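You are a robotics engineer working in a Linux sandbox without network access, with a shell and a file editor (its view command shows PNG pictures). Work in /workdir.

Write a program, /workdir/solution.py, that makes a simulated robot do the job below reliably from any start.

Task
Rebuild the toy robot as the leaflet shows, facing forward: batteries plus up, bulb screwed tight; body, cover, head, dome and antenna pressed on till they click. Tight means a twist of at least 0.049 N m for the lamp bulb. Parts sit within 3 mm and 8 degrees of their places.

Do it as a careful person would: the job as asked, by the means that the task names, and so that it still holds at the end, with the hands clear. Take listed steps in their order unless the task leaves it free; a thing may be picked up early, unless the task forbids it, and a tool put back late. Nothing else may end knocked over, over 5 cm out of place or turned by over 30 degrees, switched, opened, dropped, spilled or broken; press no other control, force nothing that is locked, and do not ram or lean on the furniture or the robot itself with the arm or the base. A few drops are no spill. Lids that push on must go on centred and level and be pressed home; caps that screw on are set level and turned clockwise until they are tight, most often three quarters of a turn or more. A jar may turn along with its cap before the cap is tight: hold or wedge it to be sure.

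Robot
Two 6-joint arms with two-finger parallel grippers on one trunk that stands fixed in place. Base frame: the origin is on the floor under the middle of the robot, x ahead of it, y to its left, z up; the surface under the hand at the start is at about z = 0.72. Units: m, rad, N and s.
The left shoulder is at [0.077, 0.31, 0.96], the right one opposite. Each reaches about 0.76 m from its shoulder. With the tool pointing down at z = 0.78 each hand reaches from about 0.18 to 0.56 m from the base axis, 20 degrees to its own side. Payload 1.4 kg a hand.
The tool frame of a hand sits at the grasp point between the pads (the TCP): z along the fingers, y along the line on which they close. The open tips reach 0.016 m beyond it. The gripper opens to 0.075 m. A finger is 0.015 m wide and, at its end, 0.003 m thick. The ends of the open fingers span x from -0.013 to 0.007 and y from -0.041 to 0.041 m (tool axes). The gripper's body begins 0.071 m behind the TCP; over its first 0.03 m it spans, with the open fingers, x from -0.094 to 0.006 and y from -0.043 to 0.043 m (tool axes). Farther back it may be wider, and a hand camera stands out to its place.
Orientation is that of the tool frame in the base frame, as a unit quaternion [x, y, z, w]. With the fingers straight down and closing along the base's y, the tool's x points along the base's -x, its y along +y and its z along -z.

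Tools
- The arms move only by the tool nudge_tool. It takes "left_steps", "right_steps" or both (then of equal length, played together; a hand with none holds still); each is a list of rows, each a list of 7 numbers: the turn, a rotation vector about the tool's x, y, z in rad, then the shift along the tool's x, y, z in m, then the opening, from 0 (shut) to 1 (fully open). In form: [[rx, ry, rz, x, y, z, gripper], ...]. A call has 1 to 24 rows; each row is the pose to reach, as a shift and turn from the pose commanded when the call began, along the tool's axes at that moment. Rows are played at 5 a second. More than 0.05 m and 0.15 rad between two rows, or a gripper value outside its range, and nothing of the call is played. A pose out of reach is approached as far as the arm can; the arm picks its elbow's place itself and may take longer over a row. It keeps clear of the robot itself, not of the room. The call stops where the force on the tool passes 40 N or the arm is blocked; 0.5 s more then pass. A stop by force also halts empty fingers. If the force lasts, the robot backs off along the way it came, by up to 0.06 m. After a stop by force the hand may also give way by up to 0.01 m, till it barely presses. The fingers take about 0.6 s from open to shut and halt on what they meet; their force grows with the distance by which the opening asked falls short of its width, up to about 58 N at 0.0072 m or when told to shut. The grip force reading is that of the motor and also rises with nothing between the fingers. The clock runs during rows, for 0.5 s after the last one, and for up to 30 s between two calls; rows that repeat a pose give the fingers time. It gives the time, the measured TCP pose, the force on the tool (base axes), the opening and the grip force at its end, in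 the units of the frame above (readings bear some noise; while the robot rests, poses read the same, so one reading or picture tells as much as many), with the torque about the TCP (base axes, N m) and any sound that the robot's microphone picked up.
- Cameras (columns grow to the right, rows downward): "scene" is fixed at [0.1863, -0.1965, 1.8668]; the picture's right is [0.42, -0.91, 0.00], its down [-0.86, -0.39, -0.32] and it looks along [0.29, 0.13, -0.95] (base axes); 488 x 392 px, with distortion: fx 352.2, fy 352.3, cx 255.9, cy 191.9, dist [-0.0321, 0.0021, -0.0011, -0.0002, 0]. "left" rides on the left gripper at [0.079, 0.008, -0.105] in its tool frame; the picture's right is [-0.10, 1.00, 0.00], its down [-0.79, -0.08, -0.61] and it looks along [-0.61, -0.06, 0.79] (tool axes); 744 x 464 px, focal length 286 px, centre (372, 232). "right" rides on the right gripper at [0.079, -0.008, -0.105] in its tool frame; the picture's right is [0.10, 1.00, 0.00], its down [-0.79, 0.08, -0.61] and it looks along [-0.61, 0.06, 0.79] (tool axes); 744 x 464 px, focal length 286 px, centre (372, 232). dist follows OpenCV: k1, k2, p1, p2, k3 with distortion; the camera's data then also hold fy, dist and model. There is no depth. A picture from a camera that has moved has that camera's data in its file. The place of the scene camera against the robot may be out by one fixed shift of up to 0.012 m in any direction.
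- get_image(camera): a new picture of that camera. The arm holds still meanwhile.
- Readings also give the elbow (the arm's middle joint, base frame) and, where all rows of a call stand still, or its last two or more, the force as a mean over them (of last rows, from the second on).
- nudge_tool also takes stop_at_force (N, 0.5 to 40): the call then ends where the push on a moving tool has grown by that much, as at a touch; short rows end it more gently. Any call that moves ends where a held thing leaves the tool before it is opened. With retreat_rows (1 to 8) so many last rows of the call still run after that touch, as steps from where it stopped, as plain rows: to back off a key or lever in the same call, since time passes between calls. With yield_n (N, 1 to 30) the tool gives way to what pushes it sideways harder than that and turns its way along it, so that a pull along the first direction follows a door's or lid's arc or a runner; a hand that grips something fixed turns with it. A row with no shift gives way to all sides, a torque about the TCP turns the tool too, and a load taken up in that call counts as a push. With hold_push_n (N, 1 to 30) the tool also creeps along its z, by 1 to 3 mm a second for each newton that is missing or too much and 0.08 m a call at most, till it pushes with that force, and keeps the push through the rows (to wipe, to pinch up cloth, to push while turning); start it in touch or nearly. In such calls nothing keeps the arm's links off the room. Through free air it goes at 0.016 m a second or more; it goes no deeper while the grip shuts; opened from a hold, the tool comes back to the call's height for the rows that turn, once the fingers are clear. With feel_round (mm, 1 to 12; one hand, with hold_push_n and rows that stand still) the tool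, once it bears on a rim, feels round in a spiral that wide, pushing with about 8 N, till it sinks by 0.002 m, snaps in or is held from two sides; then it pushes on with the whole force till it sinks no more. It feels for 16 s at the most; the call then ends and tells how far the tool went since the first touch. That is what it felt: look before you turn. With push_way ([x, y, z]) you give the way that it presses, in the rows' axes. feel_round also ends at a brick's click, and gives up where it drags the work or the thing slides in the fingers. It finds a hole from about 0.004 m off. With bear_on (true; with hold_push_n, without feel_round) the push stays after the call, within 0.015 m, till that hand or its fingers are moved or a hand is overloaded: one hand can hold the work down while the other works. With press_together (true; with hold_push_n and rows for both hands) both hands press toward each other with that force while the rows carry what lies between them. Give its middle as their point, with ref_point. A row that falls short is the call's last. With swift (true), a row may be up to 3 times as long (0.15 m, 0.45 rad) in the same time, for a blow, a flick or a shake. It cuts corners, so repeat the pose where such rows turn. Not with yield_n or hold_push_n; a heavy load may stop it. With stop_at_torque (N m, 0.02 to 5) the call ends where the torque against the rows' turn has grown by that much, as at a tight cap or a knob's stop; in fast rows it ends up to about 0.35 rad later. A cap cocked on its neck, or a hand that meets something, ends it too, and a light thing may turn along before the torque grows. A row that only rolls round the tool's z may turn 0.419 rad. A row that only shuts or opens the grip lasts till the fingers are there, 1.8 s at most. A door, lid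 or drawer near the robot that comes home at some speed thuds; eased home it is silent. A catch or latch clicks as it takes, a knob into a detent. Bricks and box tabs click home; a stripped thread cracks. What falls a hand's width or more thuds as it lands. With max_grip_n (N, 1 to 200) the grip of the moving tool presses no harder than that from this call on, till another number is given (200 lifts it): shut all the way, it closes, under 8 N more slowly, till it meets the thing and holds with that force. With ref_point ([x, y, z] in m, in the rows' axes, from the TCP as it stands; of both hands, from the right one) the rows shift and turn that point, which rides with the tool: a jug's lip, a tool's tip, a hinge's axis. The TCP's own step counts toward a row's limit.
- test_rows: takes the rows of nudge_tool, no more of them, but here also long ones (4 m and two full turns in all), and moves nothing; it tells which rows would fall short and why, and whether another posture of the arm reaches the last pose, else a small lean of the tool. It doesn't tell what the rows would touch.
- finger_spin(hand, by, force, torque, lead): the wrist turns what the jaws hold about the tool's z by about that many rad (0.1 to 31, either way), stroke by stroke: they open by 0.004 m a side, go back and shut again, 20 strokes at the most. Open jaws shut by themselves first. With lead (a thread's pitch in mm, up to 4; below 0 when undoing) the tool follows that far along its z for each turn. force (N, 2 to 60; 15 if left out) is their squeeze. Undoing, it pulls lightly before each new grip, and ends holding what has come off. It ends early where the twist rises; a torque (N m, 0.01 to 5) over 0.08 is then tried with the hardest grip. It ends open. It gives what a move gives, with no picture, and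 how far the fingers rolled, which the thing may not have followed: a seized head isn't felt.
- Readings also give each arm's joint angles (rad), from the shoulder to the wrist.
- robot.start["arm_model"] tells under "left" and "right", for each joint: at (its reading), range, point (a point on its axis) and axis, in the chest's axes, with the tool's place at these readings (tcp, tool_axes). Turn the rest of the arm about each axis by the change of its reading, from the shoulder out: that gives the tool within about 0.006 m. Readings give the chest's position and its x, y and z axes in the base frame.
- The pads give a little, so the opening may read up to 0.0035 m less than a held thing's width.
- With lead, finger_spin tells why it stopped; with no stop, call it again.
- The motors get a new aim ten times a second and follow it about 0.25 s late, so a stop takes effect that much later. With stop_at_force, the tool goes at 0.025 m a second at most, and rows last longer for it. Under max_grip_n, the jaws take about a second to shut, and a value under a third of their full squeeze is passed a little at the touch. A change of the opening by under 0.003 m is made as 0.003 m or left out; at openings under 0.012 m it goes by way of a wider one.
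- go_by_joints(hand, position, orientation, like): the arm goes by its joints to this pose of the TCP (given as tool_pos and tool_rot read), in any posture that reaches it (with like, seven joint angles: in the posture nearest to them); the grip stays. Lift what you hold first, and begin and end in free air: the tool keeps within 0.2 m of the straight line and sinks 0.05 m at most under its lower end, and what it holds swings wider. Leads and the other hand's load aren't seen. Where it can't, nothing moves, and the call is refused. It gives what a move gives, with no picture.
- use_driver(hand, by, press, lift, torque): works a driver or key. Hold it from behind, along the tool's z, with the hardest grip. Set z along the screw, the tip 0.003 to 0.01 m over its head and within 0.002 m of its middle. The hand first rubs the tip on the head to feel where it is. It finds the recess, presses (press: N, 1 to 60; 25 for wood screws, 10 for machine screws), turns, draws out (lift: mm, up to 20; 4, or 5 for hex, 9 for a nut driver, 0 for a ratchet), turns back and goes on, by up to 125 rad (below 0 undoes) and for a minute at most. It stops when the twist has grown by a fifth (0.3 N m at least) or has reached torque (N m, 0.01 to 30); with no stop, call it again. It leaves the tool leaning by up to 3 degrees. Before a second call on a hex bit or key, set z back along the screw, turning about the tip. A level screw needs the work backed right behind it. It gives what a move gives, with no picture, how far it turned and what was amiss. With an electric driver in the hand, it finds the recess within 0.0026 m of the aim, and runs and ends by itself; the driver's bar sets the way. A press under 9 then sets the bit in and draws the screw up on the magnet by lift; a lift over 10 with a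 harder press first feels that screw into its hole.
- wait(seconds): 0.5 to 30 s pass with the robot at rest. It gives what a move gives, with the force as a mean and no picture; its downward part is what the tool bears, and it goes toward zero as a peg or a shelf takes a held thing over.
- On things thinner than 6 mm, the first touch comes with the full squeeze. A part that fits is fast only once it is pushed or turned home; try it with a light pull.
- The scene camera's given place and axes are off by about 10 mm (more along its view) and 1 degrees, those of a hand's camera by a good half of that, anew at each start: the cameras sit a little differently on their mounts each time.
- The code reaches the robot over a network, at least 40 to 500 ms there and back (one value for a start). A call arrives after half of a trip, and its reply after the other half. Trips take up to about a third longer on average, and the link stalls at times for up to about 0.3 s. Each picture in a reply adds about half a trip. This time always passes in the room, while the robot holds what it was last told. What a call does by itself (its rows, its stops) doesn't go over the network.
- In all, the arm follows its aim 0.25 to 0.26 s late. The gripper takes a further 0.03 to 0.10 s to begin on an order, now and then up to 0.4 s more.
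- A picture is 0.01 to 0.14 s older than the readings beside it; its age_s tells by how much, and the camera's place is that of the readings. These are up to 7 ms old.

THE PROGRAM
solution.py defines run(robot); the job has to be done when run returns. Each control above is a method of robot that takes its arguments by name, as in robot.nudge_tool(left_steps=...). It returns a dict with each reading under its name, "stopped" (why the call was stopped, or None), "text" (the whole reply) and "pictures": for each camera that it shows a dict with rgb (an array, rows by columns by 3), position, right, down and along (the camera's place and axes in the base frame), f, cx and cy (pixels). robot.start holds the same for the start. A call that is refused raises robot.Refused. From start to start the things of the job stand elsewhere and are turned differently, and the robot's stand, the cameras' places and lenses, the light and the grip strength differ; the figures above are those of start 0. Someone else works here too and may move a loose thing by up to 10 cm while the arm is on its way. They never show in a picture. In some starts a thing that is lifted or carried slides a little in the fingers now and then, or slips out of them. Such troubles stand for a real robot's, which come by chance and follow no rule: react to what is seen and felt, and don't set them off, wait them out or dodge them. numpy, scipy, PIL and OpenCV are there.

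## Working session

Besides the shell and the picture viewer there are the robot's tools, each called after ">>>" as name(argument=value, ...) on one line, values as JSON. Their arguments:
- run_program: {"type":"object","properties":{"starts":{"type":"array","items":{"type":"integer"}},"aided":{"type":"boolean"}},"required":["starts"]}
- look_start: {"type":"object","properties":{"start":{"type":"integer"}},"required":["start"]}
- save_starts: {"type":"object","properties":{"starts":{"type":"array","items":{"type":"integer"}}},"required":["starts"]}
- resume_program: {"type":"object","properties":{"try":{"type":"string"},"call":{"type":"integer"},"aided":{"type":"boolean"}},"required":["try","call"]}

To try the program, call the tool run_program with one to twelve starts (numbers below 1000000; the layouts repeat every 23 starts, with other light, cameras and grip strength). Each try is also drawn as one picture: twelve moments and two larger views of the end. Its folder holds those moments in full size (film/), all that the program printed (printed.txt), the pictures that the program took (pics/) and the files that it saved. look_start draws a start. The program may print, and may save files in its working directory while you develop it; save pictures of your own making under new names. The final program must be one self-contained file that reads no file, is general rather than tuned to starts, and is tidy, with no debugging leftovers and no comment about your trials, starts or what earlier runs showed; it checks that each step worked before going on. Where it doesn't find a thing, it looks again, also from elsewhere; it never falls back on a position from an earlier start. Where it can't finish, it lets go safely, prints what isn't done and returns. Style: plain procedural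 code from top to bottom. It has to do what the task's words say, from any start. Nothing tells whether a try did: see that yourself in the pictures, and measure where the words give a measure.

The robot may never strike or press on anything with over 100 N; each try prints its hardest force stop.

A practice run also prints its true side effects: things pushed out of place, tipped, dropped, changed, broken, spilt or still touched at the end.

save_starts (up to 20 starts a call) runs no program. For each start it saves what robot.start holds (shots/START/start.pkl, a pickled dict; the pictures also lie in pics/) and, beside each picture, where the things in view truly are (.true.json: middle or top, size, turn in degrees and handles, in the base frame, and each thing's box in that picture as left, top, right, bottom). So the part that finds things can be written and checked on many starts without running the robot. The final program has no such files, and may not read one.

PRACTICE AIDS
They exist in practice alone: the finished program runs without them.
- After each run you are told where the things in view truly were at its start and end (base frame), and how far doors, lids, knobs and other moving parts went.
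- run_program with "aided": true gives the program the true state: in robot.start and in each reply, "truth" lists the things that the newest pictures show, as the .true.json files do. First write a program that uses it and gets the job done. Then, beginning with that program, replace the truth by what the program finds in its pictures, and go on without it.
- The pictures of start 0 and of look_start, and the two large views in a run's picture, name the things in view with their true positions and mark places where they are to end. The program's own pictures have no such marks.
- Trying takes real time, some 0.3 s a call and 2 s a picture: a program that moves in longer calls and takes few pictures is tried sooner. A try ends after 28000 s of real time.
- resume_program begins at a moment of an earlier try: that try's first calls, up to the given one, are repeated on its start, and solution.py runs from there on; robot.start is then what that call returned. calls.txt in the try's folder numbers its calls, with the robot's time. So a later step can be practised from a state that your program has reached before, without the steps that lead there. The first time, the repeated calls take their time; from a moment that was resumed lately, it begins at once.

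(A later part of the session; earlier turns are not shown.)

```bash
cd /workdir && cat src/d_world.py src/f_motion.py
```

```text
# ---------------------------------------------------------------- One Kalman filter for the things and the arms' errors

PARTS = ['base', 'leg 1', 'leg 2', 'body', 'battery 1', 'battery 2', 'panel', 'cover', 'arm 1', 'arm 2', 'head', 'bulb', 'dome', 'antenna']
FOAMS = ['rack', 'tray']
BLOCKS = ['stand'] + [f'{hand} {what}' for hand in SIDE for what in ('shoulder', 'camera', 'offset', 'sag', 'drift')] + FOAMS + PARTS
SPAN = {name: slice(6 * i, 6 * i + 6) for i, name in enumerate(BLOCKS)}
SIZE = 6 * len(BLOCKS)
DRIFT = np.array([1.2, 1.2, 1.5, 3, 3, 3]) * 1e-3

now = {}     # the robot, its last reply and the filter's covariance
arms = {}    # for each hand: its joints as read and as aimed, its jaws, its camera's colour gains
frames = {}  # for each thing, camera and shoulder: what it is on, and its pose there
errors = {}  # for each hand: its joints' offsets, their sag under the arm's weight, and the rest, which drifts


def kind_of(name):
    return name.split()[0]


def shape(name):
    return model_of(kind_of(name))


def known():
    return [name for name in FOAMS + PARTS if name in frames]


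def riding(parent):
    """The things that a hand or a thing carries."""
    return [name for name in known() if frames[name]['on'] == parent]


def enter(name, parent, T, covariance):
    frames.setdefault(name, dict(best=0, fumbles=0)).update(on=parent, pose=T, misses=0, trust=0, resting=False)
    now['P'][SPAN[name]] = now['P'][:, SPAN[name]] = 0
    loosen(name, covariance)


def loosen(name, covariance):
    now['P'][SPAN[name], SPAN[name]] += covariance


def begin(robot):
    now.clear()
    now.update(robot=robot, reply=robot.start, P=np.zeros((SIZE, SIZE)), clicks=0, failed=[], trying=[])
    frames.clear()
    enter('stand', 'room', np.eye(4), spread_about(np.eye(4), [0, 0, 0.9], [0.5, 0.8, 0.3], [6, 4, 4]))
    for hand in SIDE:
        q, picture = read_joints(hand, robot.start), robot.start['pictures'][hand]
        arms[hand] = dict(q=q, aim=q, opening=75 * MM, width=75 * MM, gain=np.ones(3), bias=np.zeros(6), drag=np.zeros((2, 6)))
        axes, _, more = np.linalg.svd(np.array([picture['right'], picture['down'], picture['along']]).T)
        enter(hand + ' shoulder', 'stand', np.eye(4), spread_about(np.eye(4), shoulder(hand), 0.3, 2))
        enter(hand + ' camera', hand, inv(forward(hand, q)) @ pose(axes @ more, picture['position']), spread(0.6, 5))
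        for what, sigma in dict(offset=np.array([1, 1, 1, 3, 3, 3]) * DEG, sag=np.array([0, 2, 2, 5, 5, 5]) * 1e-3, drift=DRIFT).items():
            errors[f'{hand} {what}'] = np.zeros(6)
            loosen(f'{hand} {what}', np.diag(sigma ** 2))


def take_in(reply):
    """Notes a reply's readings. The farther an arm has gone, the less is left of what was known of its drift."""
    now.update(reply=reply, clicks=now['clicks'] + ('snap' in reply['text'] or 'click' in reply['text']))
    for hand, arm in arms.items():
        q, drift = read_joints(hand, reply), hand + ' drift'
        kept = np.exp(-np.linalg.norm(q - arm['q']) / 0.3)
        errors[drift] *= kept
        now['P'][SPAN[drift]] *= kept
        now['P'][:, SPAN[drift]] *= kept
        loosen(drift, np.diag((1 - kept ** 2) * DRIFT ** 2))
        arm.update(q=q, width=reply[hand + '_gripper_width'])


def joint_error(hand, q):
    return errors[hand + ' offset'] + errors[hand + ' sag'] * own_weight(q) + errors[hand + ' drift']


def step_up(name):
    """What a hand, camera or thing is on, and its pose there."""
    if name in SIDE:
        return name + ' shoulder', forward(name, arms[name]['q'] + joint_error(name, arms[name]['q']))
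    return frames[name]['on'], frames[name]['pose']


def where(name):
    if name == 'room':
        return np.eye(4)
    parent, T = step_up(name)
    return where(parent) @ T


def middle_of(name):
    return apply(where(name), shape(name)['middle'])


def sway(name):
    """The twist of a hand, camera or thing, in its own axes, for each number in the filter."""
    J = np.zeros((6, SIZE))
    if name == 'room':
        return J
    if name in SIDE:
        q = arms[name]['q']
        J[:, SPAN[name + ' offset']] = J[:, SPAN[name + ' drift']] = jacobian(name, q + joint_error(name, q))
        J[:, SPAN[name + ' sag']] = J[:, SPAN[name + ' offset']] * own_weight(q)
    else:
        J[:, SPAN[name]] = np.eye(6)
    parent, T = step_up(name)
    return J + adjoint(inv(T)) @ sway(parent)


def relative(frame, name):
    """The pose of a thing in a frame, and its sway there."""
    T = inv(where(frame)) @ where(name)
    return T, sway(name) - adjoint(inv(T)) @ sway(frame)


def learn(J, information, pull):
    PJ = now['P'] @ J.T
    gain = PJ @ np.linalg.inv(np.eye(len(J)) + information @ J @ PJ)
    P = now['P'] - gain @ information @ PJ.T
    now['P'], change = (P + P.T) / 2, gain @ pull
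    for name, frame in frames.items():
        frame['pose'] = frame['pose'] @ twist(change[SPAN[name]])
    for name in errors:
        errors[name] += change[SPAN[name]]


def assume(frame, name, wanted, point, degrees, millimetres):
    """Tells the filter that a thing has this pose in a frame, within so much about and along the frame's axes at one of its points."""
    T, J = relative(frame, name)
    A = adjoint(inv(pose(wanted[:3, :3].T, point)))
    firm = np.linalg.inv(spread(degrees, millimetres))
    learn(A @ J, firm, firm @ A @ untwist(inv(T) @ wanted))


def move_onto(parent, name):
    """From now on the thing goes with this parent."""
    T, J = relative(parent, name)
    F = np.eye(SIZE)
    F[SPAN[name]] = J
    now['P'] = F @ now['P'] @ F.T
    frames[name].update(on=parent, pose=T)


def disturb(name, degrees, millimetres):
    """The thing may have moved by so much about and along the room's axes."""
    loosen(name, spread_about(where(name), shape(name)['middle'], degrees, millimetres))


def play_in_jaws(name, degrees, millimetres):
    """The covariance of a held thing that may have slid by so much between the pads."""
    A = adjoint(inv(frames[name]['pose']) @ shift(TIPS))
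    return A @ spread(degrees * np.array([0.25, 1, 0.25]), millimetres * np.array([1, 0.08, 1])) @ A.T


def relabel(name, S):
    """Turns the thing's own frame."""
    F = np.eye(SIZE)
    F[SPAN[name], SPAN[name]] = adjoint(inv(S))
    now['P'] = F @ now['P'] @ F.T
    frames[name]['pose'] = frames[name]['pose'] @ S


def tool_at(hand, q):
    return where(hand + ' shoulder') @ forward(hand, q + joint_error(hand, q))


def joints_for(hand, T):
    """The joint readings at which the tool truly has these poses."""
    q = backward(hand, inv(where(hand + ' shoulder')) @ T)
    return q - joint_error(hand, q)


# ---------------------------------------------------------------- Moving soft arms

STIFFNESS = np.array([80, 80, 80, 10, 10, 10.0])                # N m / rad
FRICTION = np.array([5.5, 7, 4.5, 9, 9.5, 9]) * 1e-3            # how far an unloaded joint trails its aim as it slides
JUMP = np.array([1.2, 3, 3, 1.8, 1.8, 2]) * 1e-3                # how far off a short slide may end
CREEPING = np.array([0.055, 0.01, 0.025, 0.05, 0.035, 0.05])    # the share of a smaller lead that a joint makes up in a second
WEIGHTS = dict(base=5, body=1.4, cover=0.6, head=0.6, leg=0.45, battery=0.23, arm=0.25)  # N
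SLIDES = np.array(list(itertools.product((False, True), repeat=6)))
ROW_TIME = 0.2


def leads(hand, q):
    """How far the aim must lead each joint to bear the weights, and how much farther to make it slide."""
    load = [(WEIGHTS.get(kind_of(name), 0.1), 6, apply(frames[name]['pose'], shape(name)['middle'])) for name in riding(hand)]
    own, load = own_weight(q), own_weight(q, load)
    return arms[hand]['bias'] - (0.04 * own + load) / STIFFNESS, FRICTION + np.abs(own + load) * [0, 0.14, 0.14, 0.07, 0.07, 0] / STIFFNESS


def at_rest(hand):
    """The aim that leaves the joints unstrained where they stand."""
    return arms[hand]['q'] + leads(hand, arms[hand]['q'])[0]


def rows_for(hand, aims):
    steps = inv(forward(hand, arms[hand]['aim'])) @ forward(hand, np.array(aims))
    return [untwist(step).tolist() + [float(np.clip(arms[hand]['opening'] / (75 * MM), 0, 1))] for step in steps]


def play(hand, aims, opening=None, **options):
    """Plays joint aims as rows. After a stop the arm is eased where it stands."""
    arm = arms[hand]
    arm['opening'] = arm['opening'] if opening is None else min(opening, 75 * MM)
    aims, rows = np.clip(aims, LOWEST - [0, 0, 0.1, 0, 0, 0], HIGHEST), []
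    for a, b in zip([arm['aim'], *aims], aims):
        step = inv(forward(hand, a)) @ forward(hand, b)
        rows += list(np.linspace(a, b, int(max(np.linalg.norm(step[:3, 3]) / 0.044, angle_of(step) / 0.135)) + 2)[1:])
    for first in range(0, len(rows), 24):
        reply = now['robot'].nudge_tool(**{hand + '_steps': rows_for(hand, rows[first:first + 24])}, **options)
        take_in(reply)
        arm['aim'] = rows[:first + 24][-1]
        if reply['stopped'] or 'out of reach' in reply['text']:
            ease(hand)
            raise RuntimeError(f'the {hand} arm was stopped ({reply["stopped"] or "out of reach"})')


def ease(hand):
    """Sets the arm's aim to where it stands."""
    arms[hand]['aim'] = np.clip(at_rest(hand), LOWEST - [0, 0, 0.1, 0, 0, 0], HIGHEST)
    T = forward(hand, arms[hand]['aim'])
    try:
        take_in(now['robot'].go_by_joints(hand=hand, position=T[:3, 3].tolist(), orientation=Rotation.from_matrix(T[:3, :3]).as_quat().tolist(),
                                          like=list(now['reply'][hand + '_joint angles'])))
    except now['robot'].Refused:
        print(f'The {hand} arm could not be eased.')


def follow(hand, way, opening=None, **options):
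    """Leads the joints along a way by as much as they trail, and leaves them unstrained at its end."""
    arm, (bearing, friction) = arms[hand], leads(hand, way)
    steps, sense = np.diff([arm['q'], *way], axis=0), [np.zeros(6)]
    for step in steps:
        sense.append(np.clip(sense[-1] + step / 0.003, -1, 1))
    aims = way + bearing + friction * sense[1:]
    play(hand, [*aims, aims[-1], aims[-1], way[-1] + bearing[-1]], opening, **options)
    return np.abs(steps[-5:].sum(0)) > 0.02


def glide(hand, T, pace=0.008, opening=None, **options):
    """Moves the tool in a straight line, by so much a row."""
    start = where(hand)
    change = untwist(inv(start) @ T)
    count = int(max(np.linalg.norm(change[3:]), 0.1 * np.linalg.norm(change[:3])) / pace) + 2
    way = joints_for(hand, np.array([start @ twist(change * (k + 1) / count) for k in range(count)]))
    if leeway(way).min() < -0.02:
        raise RuntimeError(f'a pose is out of the {hand} arm\'s reach')
    follow(hand, way, opening, **options)


def passable(hand, way, then):
    """Asks the robot whether an arm could go this way, and then the other arm that, without meeting each other or its body."""
    way, other = way[np.linspace(len(way) - 1, 0, min(len(way), 20)).astype(int)[::-1]], OTHER[hand]
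    rows = {hand + '_steps': rows_for(hand, [*way] + [way[-1]] * len(then)), other + '_steps': rows_for(other, [arms[other]['aim']] * len(way) + [*then])}
    return 'would meet' not in now['robot'].test_rows(**rows)['text']


def go(hand, goal, opening=None, beside=None):
    """Takes the arm to these joint angles by a clear way, slowly where that is narrow.

    The other arm makes room if it must, unless it is to stay and to go on through the joint angles given as beside.
    """
    arm, other = arms[hand], OTHER[hand]
    if opening is not None and abs(opening - arm['opening']) > 2 * MM and not riding(hand):
        set_jaws(hand, opening)
    found = find_way(hand, goal)
    if found is None or not passable(hand, found[0], beside or []):
        if beside is None and travel_of(arms[other]['q'], home(other)) > 0.03:
            go(other, home(other), beside=[])
            return go(hand, goal, beside=[])
        raise RuntimeError(f'the {hand} arm has no clear way')
    way = np.vstack([arm['q'], found[0]])
    pace = np.minimum(np.clip(1.4 * found[1], 0.01, 0.04), 0.007 + 0.7 * travel_of(way[1:], goal))
    rows = np.r_[0, np.cumsum(travel_of(way[1:], way[:-1]) / pace)]
    times = np.linspace(0, rows[-1], int(rows[-1]) + 2)[1:]
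    slid = follow(hand, np.array([np.interp(times, rows, joint) for joint in way.T]).T)
    if np.abs(arm['q'] - goal).max() > 0.06:
        ease(hand)
        raise RuntimeError(f'the {hand} arm fell short')
    arm.update(bias=arm['bias'] + 0.08 * slid * np.clip(goal - arm['q'], -0.008, 0.008), drag=np.zeros((2, 6)))


def home(hand):
    return backward(hand, shift([0.29, 0.4 * SIDE[hand], 0.97]) @ DOWN)


def set_jaws(hand, opening, **options):
    play(hand, [arms[hand]['aim']], opening, **options)


def relax(hand):
    """Takes the strain off the joints where they stand."""
    play(hand, np.linspace(arms[hand]['aim'], at_rest(hand), 4)[1:])


def point_rates(hand, point):
    """How each joint turns the tool and shifts one of its points, in the room's axes."""
    q = arms[hand]['q']
    return adjoint(inv(pose(where(hand)[:3, :3].T, point))) @ jacobian(hand, q + joint_error(hand, q))


def miss_of(hand, T, point):
    """The turn and the shift of one of the tool's points that are still to be made, in the room's axes."""
    tool = where(hand)
    return np.r_[untwist(T @ inv(tool))[:3], apply(T, point) - apply(tool, point)]


def inch(hand, miss, rates):
    """Makes up a small miss by sliding as few joints as will do; the others creep, with leads too small to make them jump."""
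    arm, (bearing, friction) = arms[hand], leads(hand, arms[hand]['q'])
    counts = np.where(SLIDES.any(1), 7, 18)
    reach = np.where(SLIDES, 0.03, 0.6 * friction * CREEPING * ROW_TIME * counts[:, None])
    scaled = rates * reach[:, None]
    pulls = np.linalg.inv(np.eye(6) + scaled @ np.swapaxes(scaled, 1, 2)) @ miss
    best = np.argmin(pulls @ miss + SLIDES @ np.sum((rates * JUMP) ** 2, 0))
    step, slides, count, start = reach[best] * (pulls[best] @ scaled[best]), SLIDES[best], counts[best], arm['q']
    way, share = ((step > 0).astype(int), np.arange(6)), CREEPING * ROW_TIME * count
    trail = friction + arm['drag'][way]
    lead = np.where(slides, trail, np.minimum(1.5 * np.abs(step) / share, 0.6 * trail)) * np.sign(step)
    step = np.where(slides, step, lead * share)
    aims = start + bearing + lead + np.outer(np.minimum(np.arange(count) / (count - 4), 1), step)
    play(hand, [*aims, start + bearing + step])
    slid = slides | ((arm['q'] - start - step) * np.sign(step) > 0.002)
    arm['drag'][way] = np.where(slid, np.clip((aims[-1] - bearing - arm['q']) * np.sign(step) - friction, -0.005, 0.008), arm['drag'][way])


def bring(hand, T, point, degrees, millimetres, tries=5):
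    """Brings the tool and one of its points this near to a pose."""
    weight = 1 / np.sqrt(np.diag(spread(degrees, millimetres)))
    if np.linalg.norm(miss_of(hand, T, point)[3:]) > 0.007:
        glide(hand, T, 0.005)
    for _ in range(tries):
        if np.linalg.norm(weight * miss_of(hand, T, point)) > 1:
            inch(hand, weight * miss_of(hand, T, point), weight[:, None] * point_rates(hand, point))


def dip(hand, point, depth):
    """Lowers or raises a point of the tool by the shoulder alone. The other joints stick, so it keeps its line."""
    only, step = np.eye(6)[1], -depth / point_rates(hand, point)[5, 1]
    lead = at_rest(hand) + only * np.sign(step) * (leads(hand, arms[hand]['q'])[1] + arms[hand]['drag'][int(step > 0)])
    play(hand, [lead + only * step * share for share in (0, 0.25, 0.5, 0.75, 1, 1, 1)] + [at_rest(hand) + only * step])


def press(hand, point, force, sway=0.0):
    """Bears straight down with a point of the tool, each joint leading by as much as it will give, and may sway round (both in N)."""
    give, friction = point_rates(hand, point)[3:] / STIFFNESS, leads(hand, arms[hand]['q'])[1]
    aim = at_rest(hand) - force * give[2] - friction * np.tanh(force * give[2] / 0.015)
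    sides = sway * np.array([(np.cos(a), np.sin(a)) for a in np.arange(12) * np.pi / 5]) @ give[:2]
    circle = aim + sides + FRICTION * np.tanh(sides / 0.004) if sway else []
    play(hand, [*np.linspace(arms[hand]['aim'], aim, 5)[1:], *circle, aim, aim])


def push_along(hand, goal, way):
    """Pushes with the fingertips along a way to a pose, a little harder each time that they stick."""
    force, before = 0.5, np.inf
    for _ in range(22):
        left = miss_of(hand, goal, TIPS_END)[3:] @ way
        if left < 3 * MM:
            break
        force, before = min(force + (before - left < 3.5 * MM), 12), left
        q = joints_for(hand, shift(-way * max(left - 8 * MM, 0)) @ goal)
        (bearing, friction), lead = leads(hand, q), force * way @ point_rates(hand, TIPS_END)[3:] / STIFFNESS
        aim = q + bearing + lead + friction * np.tanh((q - arms[hand]['q'] + lead) / 0.006)
        play(hand, [*np.linspace(arms[hand]['aim'], aim, 4)[1:], aim])
    relax(hand)
```

```bash
cd /workdir && cat src/g_sight.py
```

```text
# ---------------------------------------------------------------- Seeing where things are

UP, X, Y = (0, 0), 0, 1
WAYS = dict(  # how each kind of thing may lie: an axis, and the degrees by which it is turned about that
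    rack=[UP], tray=[UP], base=[UP], body=[(X, 90), (Y, 90), (Y, -90), UP, (X, -90)], cover=[UP, (X, 90), (X, -90)],
    head=[UP, (X, 90), (X, -90), (Y, 90), (Y, -90), (X, 180)], arm=[UP, (X, 90), (X, -90), (Y, 90)],
    panel=[UP, (X, 90), (X, -90)], leg=[UP, (X, 90), (Y, 90)], battery=[UP, (X, 90)], dome=[UP, (X, 90), (X, 137), (X, 180)],
    bulb=[UP, (X, 90)], antenna=[(X, 90)])
TELLS = [  # a colour that gives a kind away, the least and most of it that shows (square mm), and the score that a fit must reach
    ('base', 'teal', 2500, 12000, 0.62), ('body', 'red', 1500, 10000, 0.62), ('cover', 'teal', 1500, 9000, 0.6), ('head', 'red', 25, 800, 0.61),
    ('arm', 'red', 50, 900, 0.63), ('panel', 'cream', 400, 3500, 0.55), ('leg', 'stripe', 50, 1200, 0.65), ('battery', 'green', 80, 800, 0.65),
    ('dome', 'red', 60, 330, 0.62), ('dome', 'glass', 500, 2500, 0.63), ('bulb', 'orange', 70, 450, 0.5), ('antenna', 'red', 40, 220, 0.56)]
BERTHS = [  # where a kind is kept on its foam (mm)
    ('cover', 'rack', (-30, -3, 16)), ('arm', 'rack', (-75, 65, 21)), ('arm', 'rack', (30, 65, 21)), ('panel', 'tray', (52, -65, 3.5))]
ROUND = ('battery', 'bulb', 'dome', 'antenna')
FOUND, SURE = 0.62, 0.75


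def lying(kind, way):
    """The pose of a thing that lies in this way on the ground, with its middle over the origin."""
    R, model = turn(way[0], way[1] * DEG), model_of(kind)
    return shift(-np.r_[apply(R, model['middle'])[:2], apply(R, model['corners'])[:, 2].min()]) @ R


def headings(kind, way, step):
    whole = step if kind in ROUND and way[1] % 180 == 0 else 180 if kind == 'leg' else 360
    return turn(2, np.arange(0, whole, step) * DEG)


@functools.cache
def lookalikes(kind):
    """The turns of a thing that change its looks only in details."""
    cube = [pose(R, np.zeros(3)) for R in np.round(Rotation.create_group('O').as_matrix())]
    turns = dict(head=cube, body=[R for R in cube if R[1, 1]], leg=[turn(2, np.pi / 2)], battery=[turn(0, np.pi)],
                 bulb=[turn(0, np.pi)], rack=[], tray=[], dome=[], antenna=[]).get(kind, [turn(2, np.pi)])
    centre = shift(dict(head=(0, 0, 0.02), body=(0, 0, 0.035), arm=(0.0223, 0, 0)).get(kind, model_of(kind)['middle'] * [0, 0, 1]))
    return [centre @ R @ inv(centre) for R in turns if angle_of(R) > 0.1]


def evidence(found):
    return (found['score'] - 0.4) * found['shown']


def weigh_rivals(view, name, found, others, rivals):
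    """Tries a fit's lookalikes, given as pairs of turn and lag. Gives the best fit and, if that is the same, the rivals still in the race."""
    prior = adjoint(shift(shape(name)['middle'])) @ spread(4, 4) @ adjoint(shift(-shape(name)['middle']))
    fits = [fit(view, shape(name), found['pose'] @ S, prior, others) for S in [np.eye(4)] + [S for S, _ in rivals]]
    lags = [lag + evidence(fits[0]) - evidence(other) for (_, lag), other in zip(rivals, fits[1:])]
    if min(lags, default=0) < -1:
        return fits[1 + np.argmin(lags)], None
    return found, [(S, lag) for (S, _), lag in zip(rivals, lags) if lag < 5 + 0.15 * evidence(fits[0])]


def screens_for(eye, name, point, radius):
    """The grippers and the things that may hide a ball from a camera's pose."""
    screens = [(gripper_screens(round(arms[hand]['width'] / MM)), inv(where(hand)) @ eye, 1 * MM) for hand in SIDE]
    ray = point - eye[:3, 3]
    for other in known():
        to = middle_of(other) - eye[:3, 3]
        nearest = np.clip(to @ ray / (ray @ ray), 0, 1) * ray
        if other != name and np.linalg.norm(to - nearest) < radius + shape(other)['radius']:
            screens.append((shape(other)['screens'], inv(where(other)) @ eye, -0.7 * MM))
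    return screens


def believe(view, model, T, J, found, coarseness=0.25):
    """Hands a fit to the filter. However many edges it rests on, it is good only to a part of a pixel."""
    point = apply(found['pose'], model['middle'])
    pixel, ray = coarseness * point[2] / view['f'], unit(apply(inv(found['pose']), np.zeros(3)) - model['middle'])
    A = adjoint(shift(model['middle']))
    floor = np.diag([model['radius'] ** -2] * 3 + [1.0] * 3)
    floor[3:, 3:] += np.outer(ray, ray) * (point[2] / model['radius']) ** 2
    soften = np.linalg.inv(np.eye(6) + found['information'] @ A @ floor @ A.T * pixel ** 2) * ramp(found['score'], 0.3, 0.8) ** 2
    learn(J, soften @ found['information'], soften @ (found['pull'] + found['information'] @ untwist(inv(T) @ found['pose'])))


def fit_near(view, model, T, prior, others):
    """Fits a model that is expected at T, sliding it into place first where that is in doubt."""
    A = adjoint(shift(-model['middle']))
    about = A @ prior @ A.T
    scale = view['f'] / apply(T, model['middle'])[2]
    aside = scale * np.sqrt(np.trace((T[:3, :3] @ about[3:, 3:] @ T[:3, :3].T)[:2, :2]))
    turned = scale * model['radius'] * np.sqrt(np.trace(about[:3, :3]) / 6)
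    starts = [T] * int(aside < 4) + [start for _, start in slide(view, model, T, 3 * aside + 4, others, 2) if aside > 1.5]
    widths = [width for width in (6, 4) if width < 2 * turned] + [2.5, 1.4, 0.8]
    return max((fit(view, model, start, prior, others, T, widths) for start in starts or [T]), key=lambda found: found['score'])


def might_move(name):
    """What has moved if a thing is not in its place, by what covariance, and by which turns of the thing besides.

    It slides in the jaws or on the table; a part that is home goes with the whole toy.
    """
    frame = frames[name]
    if frame['on'] in SIDE:
        pads = inv(frame['pose']) @ shift(TIPS)
        return name, play_in_jaws(name, 6, 4), pads @ turn(1, np.array([0, 14, -14, 28, -28]) * DEG) @ inv(pads)
    if frame['on'] != 'room' and frame.get('home'):
        return might_move(frame['on'])
    flat = np.array([0.02, 0.02, 1]) if frame['resting'] else np.ones(3)
    return name, spread_about(where(name), shape(name)['middle'], 5 * flat, 5 * flat[[2, 2, 0]]), [np.eye(4)]


def sight(view, hand, name):
    """Corrects a thing's place by a picture. Gives how well it showed, or None if too little of it is in view."""
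    model, frame = shape(name), frames[name]
    T, J = relative(hand + ' camera', name)
    if apply(T, model['middle'])[2] < 0.04:
        return None
    others = screens_for(where(hand + ' camera'), name, middle_of(name), model['radius'])
    shown = outline(view, model, T, others)[2].sum()
    if shown < 9 or shown < 0.25 * outline(view | dict(centre=view['size'] * 5, size=view['size'] * 10), model, T)[2].sum():
        return None
    prior = J @ now['P'] @ J.T + spread(0.1, 0.1)
    found = fit_near(view, model, T, prior, others)
    if found['score'] < SURE and (shown > 50 or not frame.get('home')):
        mover, moved, turns = might_move(name)
        wider = prior + J[:, SPAN[mover]] @ moved @ J[:, SPAN[mover]].T
        second = max((fit_near(view, model, T @ S, wider, others) for S in turns[:5 if found['score'] < 0.55 else 1]), key=evidence)
        if second['score'] > max(FOUND, found['score'] + max(0.07, 3 / shown)) and second['shown'] > 0.7 * shown:
            found = second
            loosen(mover, moved * max(1, angle_of(inv(T) @ found['pose']) / (8 * DEG)) ** 2)
    frame['misses'] = (frame['misses'] + 1) * (found['score'] < 0.45)
    frame['trust'] = 0 if frame['misses'] else max(frame['trust'], quality(found))
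    frame['best'] = max(frame['best'], frame['trust'])
    if frame['misses']:
        return found['score']
    if frame.get('rivals') and 'step' not in frame:
        found, frame['rivals'] = weigh_rivals(view, name, found, others, frame['rivals'])
        if frame['rivals'] is None:
            adopt(view, hand, name, found, frame['on'])
            return found['score']
    believe(view, model, T, J, found)
    rest_on_ground(name)
    return found['score']


def ground_under(points):
    """The height of the table or of the foam under each point."""
    height = np.full(len(points), TABLE)
    for foam in set(FOAMS) & set(frames):
        height[(np.abs(apply(inv(where(foam)), points)[:, :2]) < [0.1, 0.095]).all(1)] = TABLE + 0.016
    return height


def rest_on_ground(name):
    """Once a thing is seen to lie flat on the table or on foam, tells the filter that it does so exactly."""
    frame, kind, T = frames[name], kind_of(name), where(name)
    if frame['on'] != 'room' or frame['resting']:
        return
    middle, corners = middle_of(name), apply(T, shape(name)['corners'])
    ground = np.full(1, TABLE) if name in FOAMS else ground_under(corners + 0.004 * unit(corners - middle))
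    for way in WAYS[kind]:
        flat = lying(kind, way)
        up = flat[2, :3] if kind not in ROUND else np.r_[np.linalg.norm(flat[2, :2]) * unit(T[2, :2]), flat[2, 2]]
        tilt = np.cross(T[:3, :3] @ up, [0, 0, 1])
        height = ground[0] + apply(flat, shape(name)['middle'])[2]
        sunk = ground[0] > TABLE and way == UP and kind in ('battery', 'panel', 'bulb', 'arm')
        if np.ptp(ground) == 0 and not sunk and T[2, :3] @ up > np.cos(8 * DEG) and abs(height - middle[2]) < (0.03 if name in FOAMS else 0.008):
            wanted = shift([*middle[:2], height]) @ twist([*tilt, 0, 0, 0]) @ shift(-middle) @ T
            slack = 3 if kind in ROUND and way != UP else 0.15
            assume('room', name, wanted, shape(name)['middle'], [slack, slack, 1e3], [1e4, 1e4, 0.4])
            frame['resting'] = True


def ray_point(view, eye, pixel, height):
    """Where a pixel's ray meets a height, and at what depth."""
    ray = eye[:3, :3] @ np.r_[(pixel - view['centre']) / view['f'], 1]
    depth = (height - eye[2, 3]) / min(ray[2], -1e-6)
    return eye[:3, 3] + depth * ray, depth


def loose_patches(view, hand, colour, least, most):
    """The pixels in the middle of those patches of a colour on the table that no known thing accounts for."""
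    eye, mask = where(hand + ' camera'), (view['colours'][COLOURS.index(colour)] > 128).astype(np.uint8)
    plain = colour in ('stripe', 'glass', 'cream')
    covers = [(gripper_screens(round(arms[h]['width'] / MM)), where(h)) for h in SIDE if plain or h == hand]
    covers += [(shape(name)['screens'], where(name)) for name in known() if not frames[name]['misses']
               and (colour == 'glass' if name in FOAMS else plain or COLOURS.index(colour) in shape(name)['skin'][:, 6])]
    covers += [(shape('shop')['screens'], now['shop'])] if 'shop' in now else []
    for screens, T in covers:
        for corners in screens['corners']:
            corners = apply(inv(eye) @ T, corners)
            if corners[:, 2].min() > 0.01:
                ring = cv2.convexHull(np.round(project(view, corners)).astype(np.int32))
                cv2.polylines(cv2.fillConvexPoly(mask, ring, 0), [ring], True, 0, 7)
    mask = cv2.morphologyEx(mask, cv2.MORPH_OPEN if colour == 'glass' else cv2.MORPH_CLOSE, np.ones((5, 5), np.uint8))
    _, _, boxes, pixels = cv2.connectedComponentsWithStats(mask)
    patches = []
    for area, pixel in sorted(zip(boxes[1:, 4], pixels[1:]), key=lambda patch: -patch[0])[:40]:
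        point, depth = ray_point(view, eye, pixel, TABLE + 0.025)
        area *= (depth / view['f'] / MM) ** 2 * depth / np.linalg.norm(point - eye[:3, 3])
        if least < area < most and 0.19 < point[0] < 0.78 and abs(point[1]) < 0.68 and depth < 0.45:
            patches.append(pixel)
    return patches[:5]


def search(view, hand, name, colour, pixel, least):
    """The best fit of a thing, lying in any of its ways, that puts one of its colours on a pixel; None if none is good."""
    kind, model, eye = kind_of(name), shape(name), where(hand + ' camera')
    point, depth = ray_point(view, eye, pixel, TABLE + 0.025)
    others = screens_for(eye, name, point, 1.5 * model['radius'])
    size = model['radius'] * view['f'] / depth
    telling, tries = model['skin'][model['skin'][:, 6] == COLOURS.index(colour)], []
    for way in WAYS[kind]:
        for T in rise(TABLE + 0.008 * (kind != 'base')) @ headings(kind, way, 15) @ lying(kind, way):
            facing = np.maximum(telling[:, 3:6] @ T[:3, :3].T @ unit(eye[:3, 3] - point), 0) + 1e-6
            spot = apply(T, facing @ telling[:, :3] / facing.sum())
            tries += slide(view, model, inv(eye) @ shift(ray_point(view, eye, pixel, spot[2])[0] - spot) @ T, 0.55 * size + 4, others[:2])
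    tries = sorted(tries, key=lambda pair: -pair[0])[:5]
    tries += [(1, inv(eye) @ where(foam) @ shift(np.multiply(berth, MM))) for kept, foam, berth in BERTHS if kept == kind and foam in frames]
    fits, centre = [], shift(model['middle'])
    for score, T in tries:
        for step in (14 * DEG, 14 * DEG, 7 * DEG) * (kind in ('head', 'body', 'dome')):
            turns = [T @ centre @ turn(axis, s * step) @ inv(centre) for axis in range(3) for s in BOTH]
            score, T = max([(score, T)] + [pair for U in turns for pair in slide(view, model, U, 6, others[:2])], key=lambda pair: pair[0])
        prior = spread_about(eye @ T, model['middle'], 8, 12)
        found = fit(view, model, T, prior, others, None, [w for w in (6, 4) if w < size / 10] + [2.5, 2, 1.4, 0.8])
        points, colours, _ = skin_points(view, model, found['pose'], others, None)
        off = np.linalg.norm(project(view, apply(found['pose'], points[colours == COLOURS.index(colour)])) - pixel, axis=1)
        fits += [found] * int(off.min(initial=1e3) < 0.45 * size and quality(found) > least)
    return max(fits, key=evidence, default=None)


def quality(found):
    return found['score'] * found['shown'] / (found['shown'] + 3)


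def adopt(view, hand, name, found, parent='room'):
    """Takes a thing that a search has found into the filter."""
    eye, rivals = where(hand + ' camera'), [(S, 0) for S in lookalikes(kind_of(name))]
    others = screens_for(eye, name, apply(eye @ found['pose'], shape(name)['middle']), shape(name)['radius'])
    found, left = weigh_rivals(view, name, found, others, rivals)
    enter(name, 'room', eye @ found['pose'], spread_about(eye @ found['pose'], shape(name)['middle'], 15, 40))
    frames[name].update(rivals=rivals if left is None else left, trust=quality(found), best=quality(found))
    believe(view, shape(name), *relative(hand + ' camera', name), found)
    move_onto(parent, name)
    rest_on_ground(name)
    if name == 'rack':
        now.setdefault('shop', where(name))


def strayed(name, T):
    """Whether a pose lies far from where a thing was once clearly seen."""
    return frames.get(name, {}).get('best', 0) > 0.7 and np.linalg.norm(T[:3, 3] - where(name)[:3, 3]) > 0.13


def loose(kind):
    return [name for name in riding('room') if kind_of(name) == kind and 'step' not in frames[name]]


def spot_things(view, hand):
    """Searches a picture for all that is missing, the large things first."""
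    for kind, colour, least, most, score in TELLS:
        names = [name for name in PARTS if kind_of(name) == kind and (name not in frames or name in loose(kind))]
        for pixel in loose_patches(view, hand, colour, least, most) if names else []:
            name = min(names, key=trust_in)
            found = trust_in(name) < 0.72 and search(view, hand, name, colour, pixel, max(score, trust_in(name) + 0.02))
            if found and (quality(found) > 0.7 or not strayed(name, where(hand + ' camera') @ found['pose'])):
                adopt(view, hand, name, found)
        for name, foam, berth in [(name, foam, berth) for kept, foam, berth in BERTHS for name in names if kept == kind]:
            if not trust_in(foam) and trust_in(name) and where(name)[2, 2] > 0.9:
                eye, T = where(hand + ' camera'), where(name) @ shift(np.multiply(berth, -MM))
                others = screens_for(eye, foam, T[:3, 3], shape(foam)['radius'])
                found = fit_near(view, shape(foam), inv(eye) @ T, spread_about(T, np.multiply(berth, MM), 4, 6), others)
                if found['score'] > 0.7 and found['shown'] > 35:
                    adopt(view, hand, foam, found)
                    frames[name]['pose'] = where(foam) @ shift(np.multiply(berth, MM))
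                    disturb(name, 4, 6)
                    sight(view, hand, name)


def trust_in(name):
    """How well a thing has shown at best; nought if it has not been found, or was not where it should have shown."""
    return frames[name]['trust'] if name in frames else 0


def take_view(hand):
    picture = now['robot'].get_image(camera=hand)['pictures'][hand]
    gain = wood_balance(picture['rgb'])
    arms[hand]['gain'] = arms[hand]['gain'] if gain is None else gain
    return make_view(picture, arms[hand]['gain'])


def look(hand, names=None):
    """Takes a picture and corrects these things' places by it, or all places, searching it also for what is missing."""
    view = take_view(hand)
    scores = {name: sight(view, hand, name) or 0.0 for name in names or known() if name in frames}
    if names is None:
        spot_things(view, hand)
    return scores


def sight_fingers(view, hand):
    """Finds from the fingers in its picture how a camera sits on its hand."""
    model = finger_model(arms[hand]['width'] / MM)
    T, J = relative(hand + ' camera', hand)
    prior = J @ now['P'] @ J.T + spread(0.1, 0.1)
    starts = [pair for depth in np.arange(-15, 16, 5) * MM for pair in slide(view, model, rise(depth) @ T, 70)]
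    fits = [fit(view, model, start, prior, (), T, (4, 2.5, 1.4, 0.8)) for start in [T] + [s for _, s in sorted(starts, key=lambda pair: -pair[0])[:3]]]
    found = max(fits, key=lambda f: f['edges'])
    if found['edges'] > 0.6:
        believe(view, model, T, J, found, 1.0)
    return found['edges'] > 0.6


def viewpoints(hand, points, distance, tilt, across):
    """Joint angles, the best first, for a camera to see these points from about this far and this many degrees off the vertical."""
    target, other = points.mean(0), OTHER[hand]
    grid = np.meshgrid(np.arange(-180, 180, 15), np.arange(10, 81, 10), np.array([0.88, 1, 1.15, 1.35, 1.6, 2]) * distance)
    azimuth, slope, far = (values.ravel() for values in grid)
    gaze = shift(target) @ turn(2, azimuth * DEG) @ turn(1, np.pi - slope * DEG) @ rise(-far)
    screens = [(shape(name)['screens'], inv(where(name))) for name in known() if np.linalg.norm(middle_of(name) - target) < 0.25]
    screens += [(gripper_screens(round(arms[other]['width'] / MM)), inv(where(other)))] * bool(riding(other))
    unseen = [np.any([hidden(some, apply(T, point), apply(T, gaze[:, :3, 3]), -1.5 * MM) for some, T in screens] + [far < 0], 0) for point in points]
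    cost = 2.5 * np.mean(unseen, 0) + ((slope - tilt) / 35) ** 2 + 2 * np.abs(np.log(far / distance))
    cost += 0 if across is None else 2 * (gaze[:, :3, 2] @ unit(across)) ** 2
    roll, aside = (values.ravel() for values in np.meshgrid(np.arange(-90, 91, 22.5), (-30, 0, 30)))
    eyes = gaze[:, None] @ (turn(2, (roll + 90) * DEG) @ turn(1, aside * DEG) @ turn(0, -23 * DEG))
    q = joints_for(hand, eyes.reshape(-1, 4, 4) @ inv(frames[hand + ' camera']['pose']))
    cost = (cost[:, None] + (roll / 200) ** 2 + (aside / 70) ** 2).ravel() + 0.7 * travel_of(q, arms[hand]['q'])
    return q[leeway(q) > 0.08][np.argsort(cost[leeway(q) > 0.08])]


def aim_camera(hand, points, distance, tilt, across=None, beside=None):
    """Takes a camera to a viewpoint, looking across a given way if it can and clear of the other arm at the joint angles beside it."""
    choices = viewpoints(hand, points, distance, tilt, across)
    for _ in range(12):
        clear = []
        while len(choices) and not np.any(clear):
            choices = choices[len(clear):]
            q = choices[:80]
            balls = np.concatenate([placed(tool_at(hand, q), hand_balls(hand)), arm_balls(hand, q)], 1)
            gaps = [gap_to_arm(OTHER[hand], other, balls) for other in beside or []] + [gap_at(hand, q, False)] if len(q) else [[]]
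            clear = np.min(gaps, 0) > 0.018
        if not np.any(clear):
            break
        choices = choices[np.argmax(clear):]
        try:
            return go(hand, choices[0], beside=beside)
        except RuntimeError:
            choices = choices[travel_of(choices, choices[0]) > 0.07]
    raise RuntimeError(f'the {hand} camera has no view of the place')


def calibrate_camera(hand):
    """Shows the camera its own fingers, at two openings, against the bare table."""
    for place in ([0.31, 0.43, 0.87], [0.29, 0.33, 0.87], [0.33, 0.5, 0.87]):
        go(hand, backward(hand, shift(np.multiply(place, [1, SIDE[hand], 1])) @ DOWN))
        seen = []
        for opening in (75, 30):
            set_jaws(hand, opening * MM)
            seen.append(sight_fingers(take_view(hand), hand))
        set_jaws(hand, 75 * MM)
        if all(seen):
            return
    raise RuntimeError(f'the {hand} camera does not show its fingers')


def lookouts(hand, swings):
    """Joint angles from which a camera sees the middle, the far and the near part of the table, at these swings of the arm."""
    poses = []
    for out, height, lean in ((0.45, 0.90, 18), (0.53, 0.89, 32), (0.33, 0.91, 6)):
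        poses += [shift(shoulder(hand) * [1, 1, 0]) @ turn(2, swing * DEG) @ shift([out, 0, height]) @ turn(1, -lean * DEG) @ DOWN for swing in swings]
        swings = swings[::-1]
    return joints_for(hand, np.array(poses))
```

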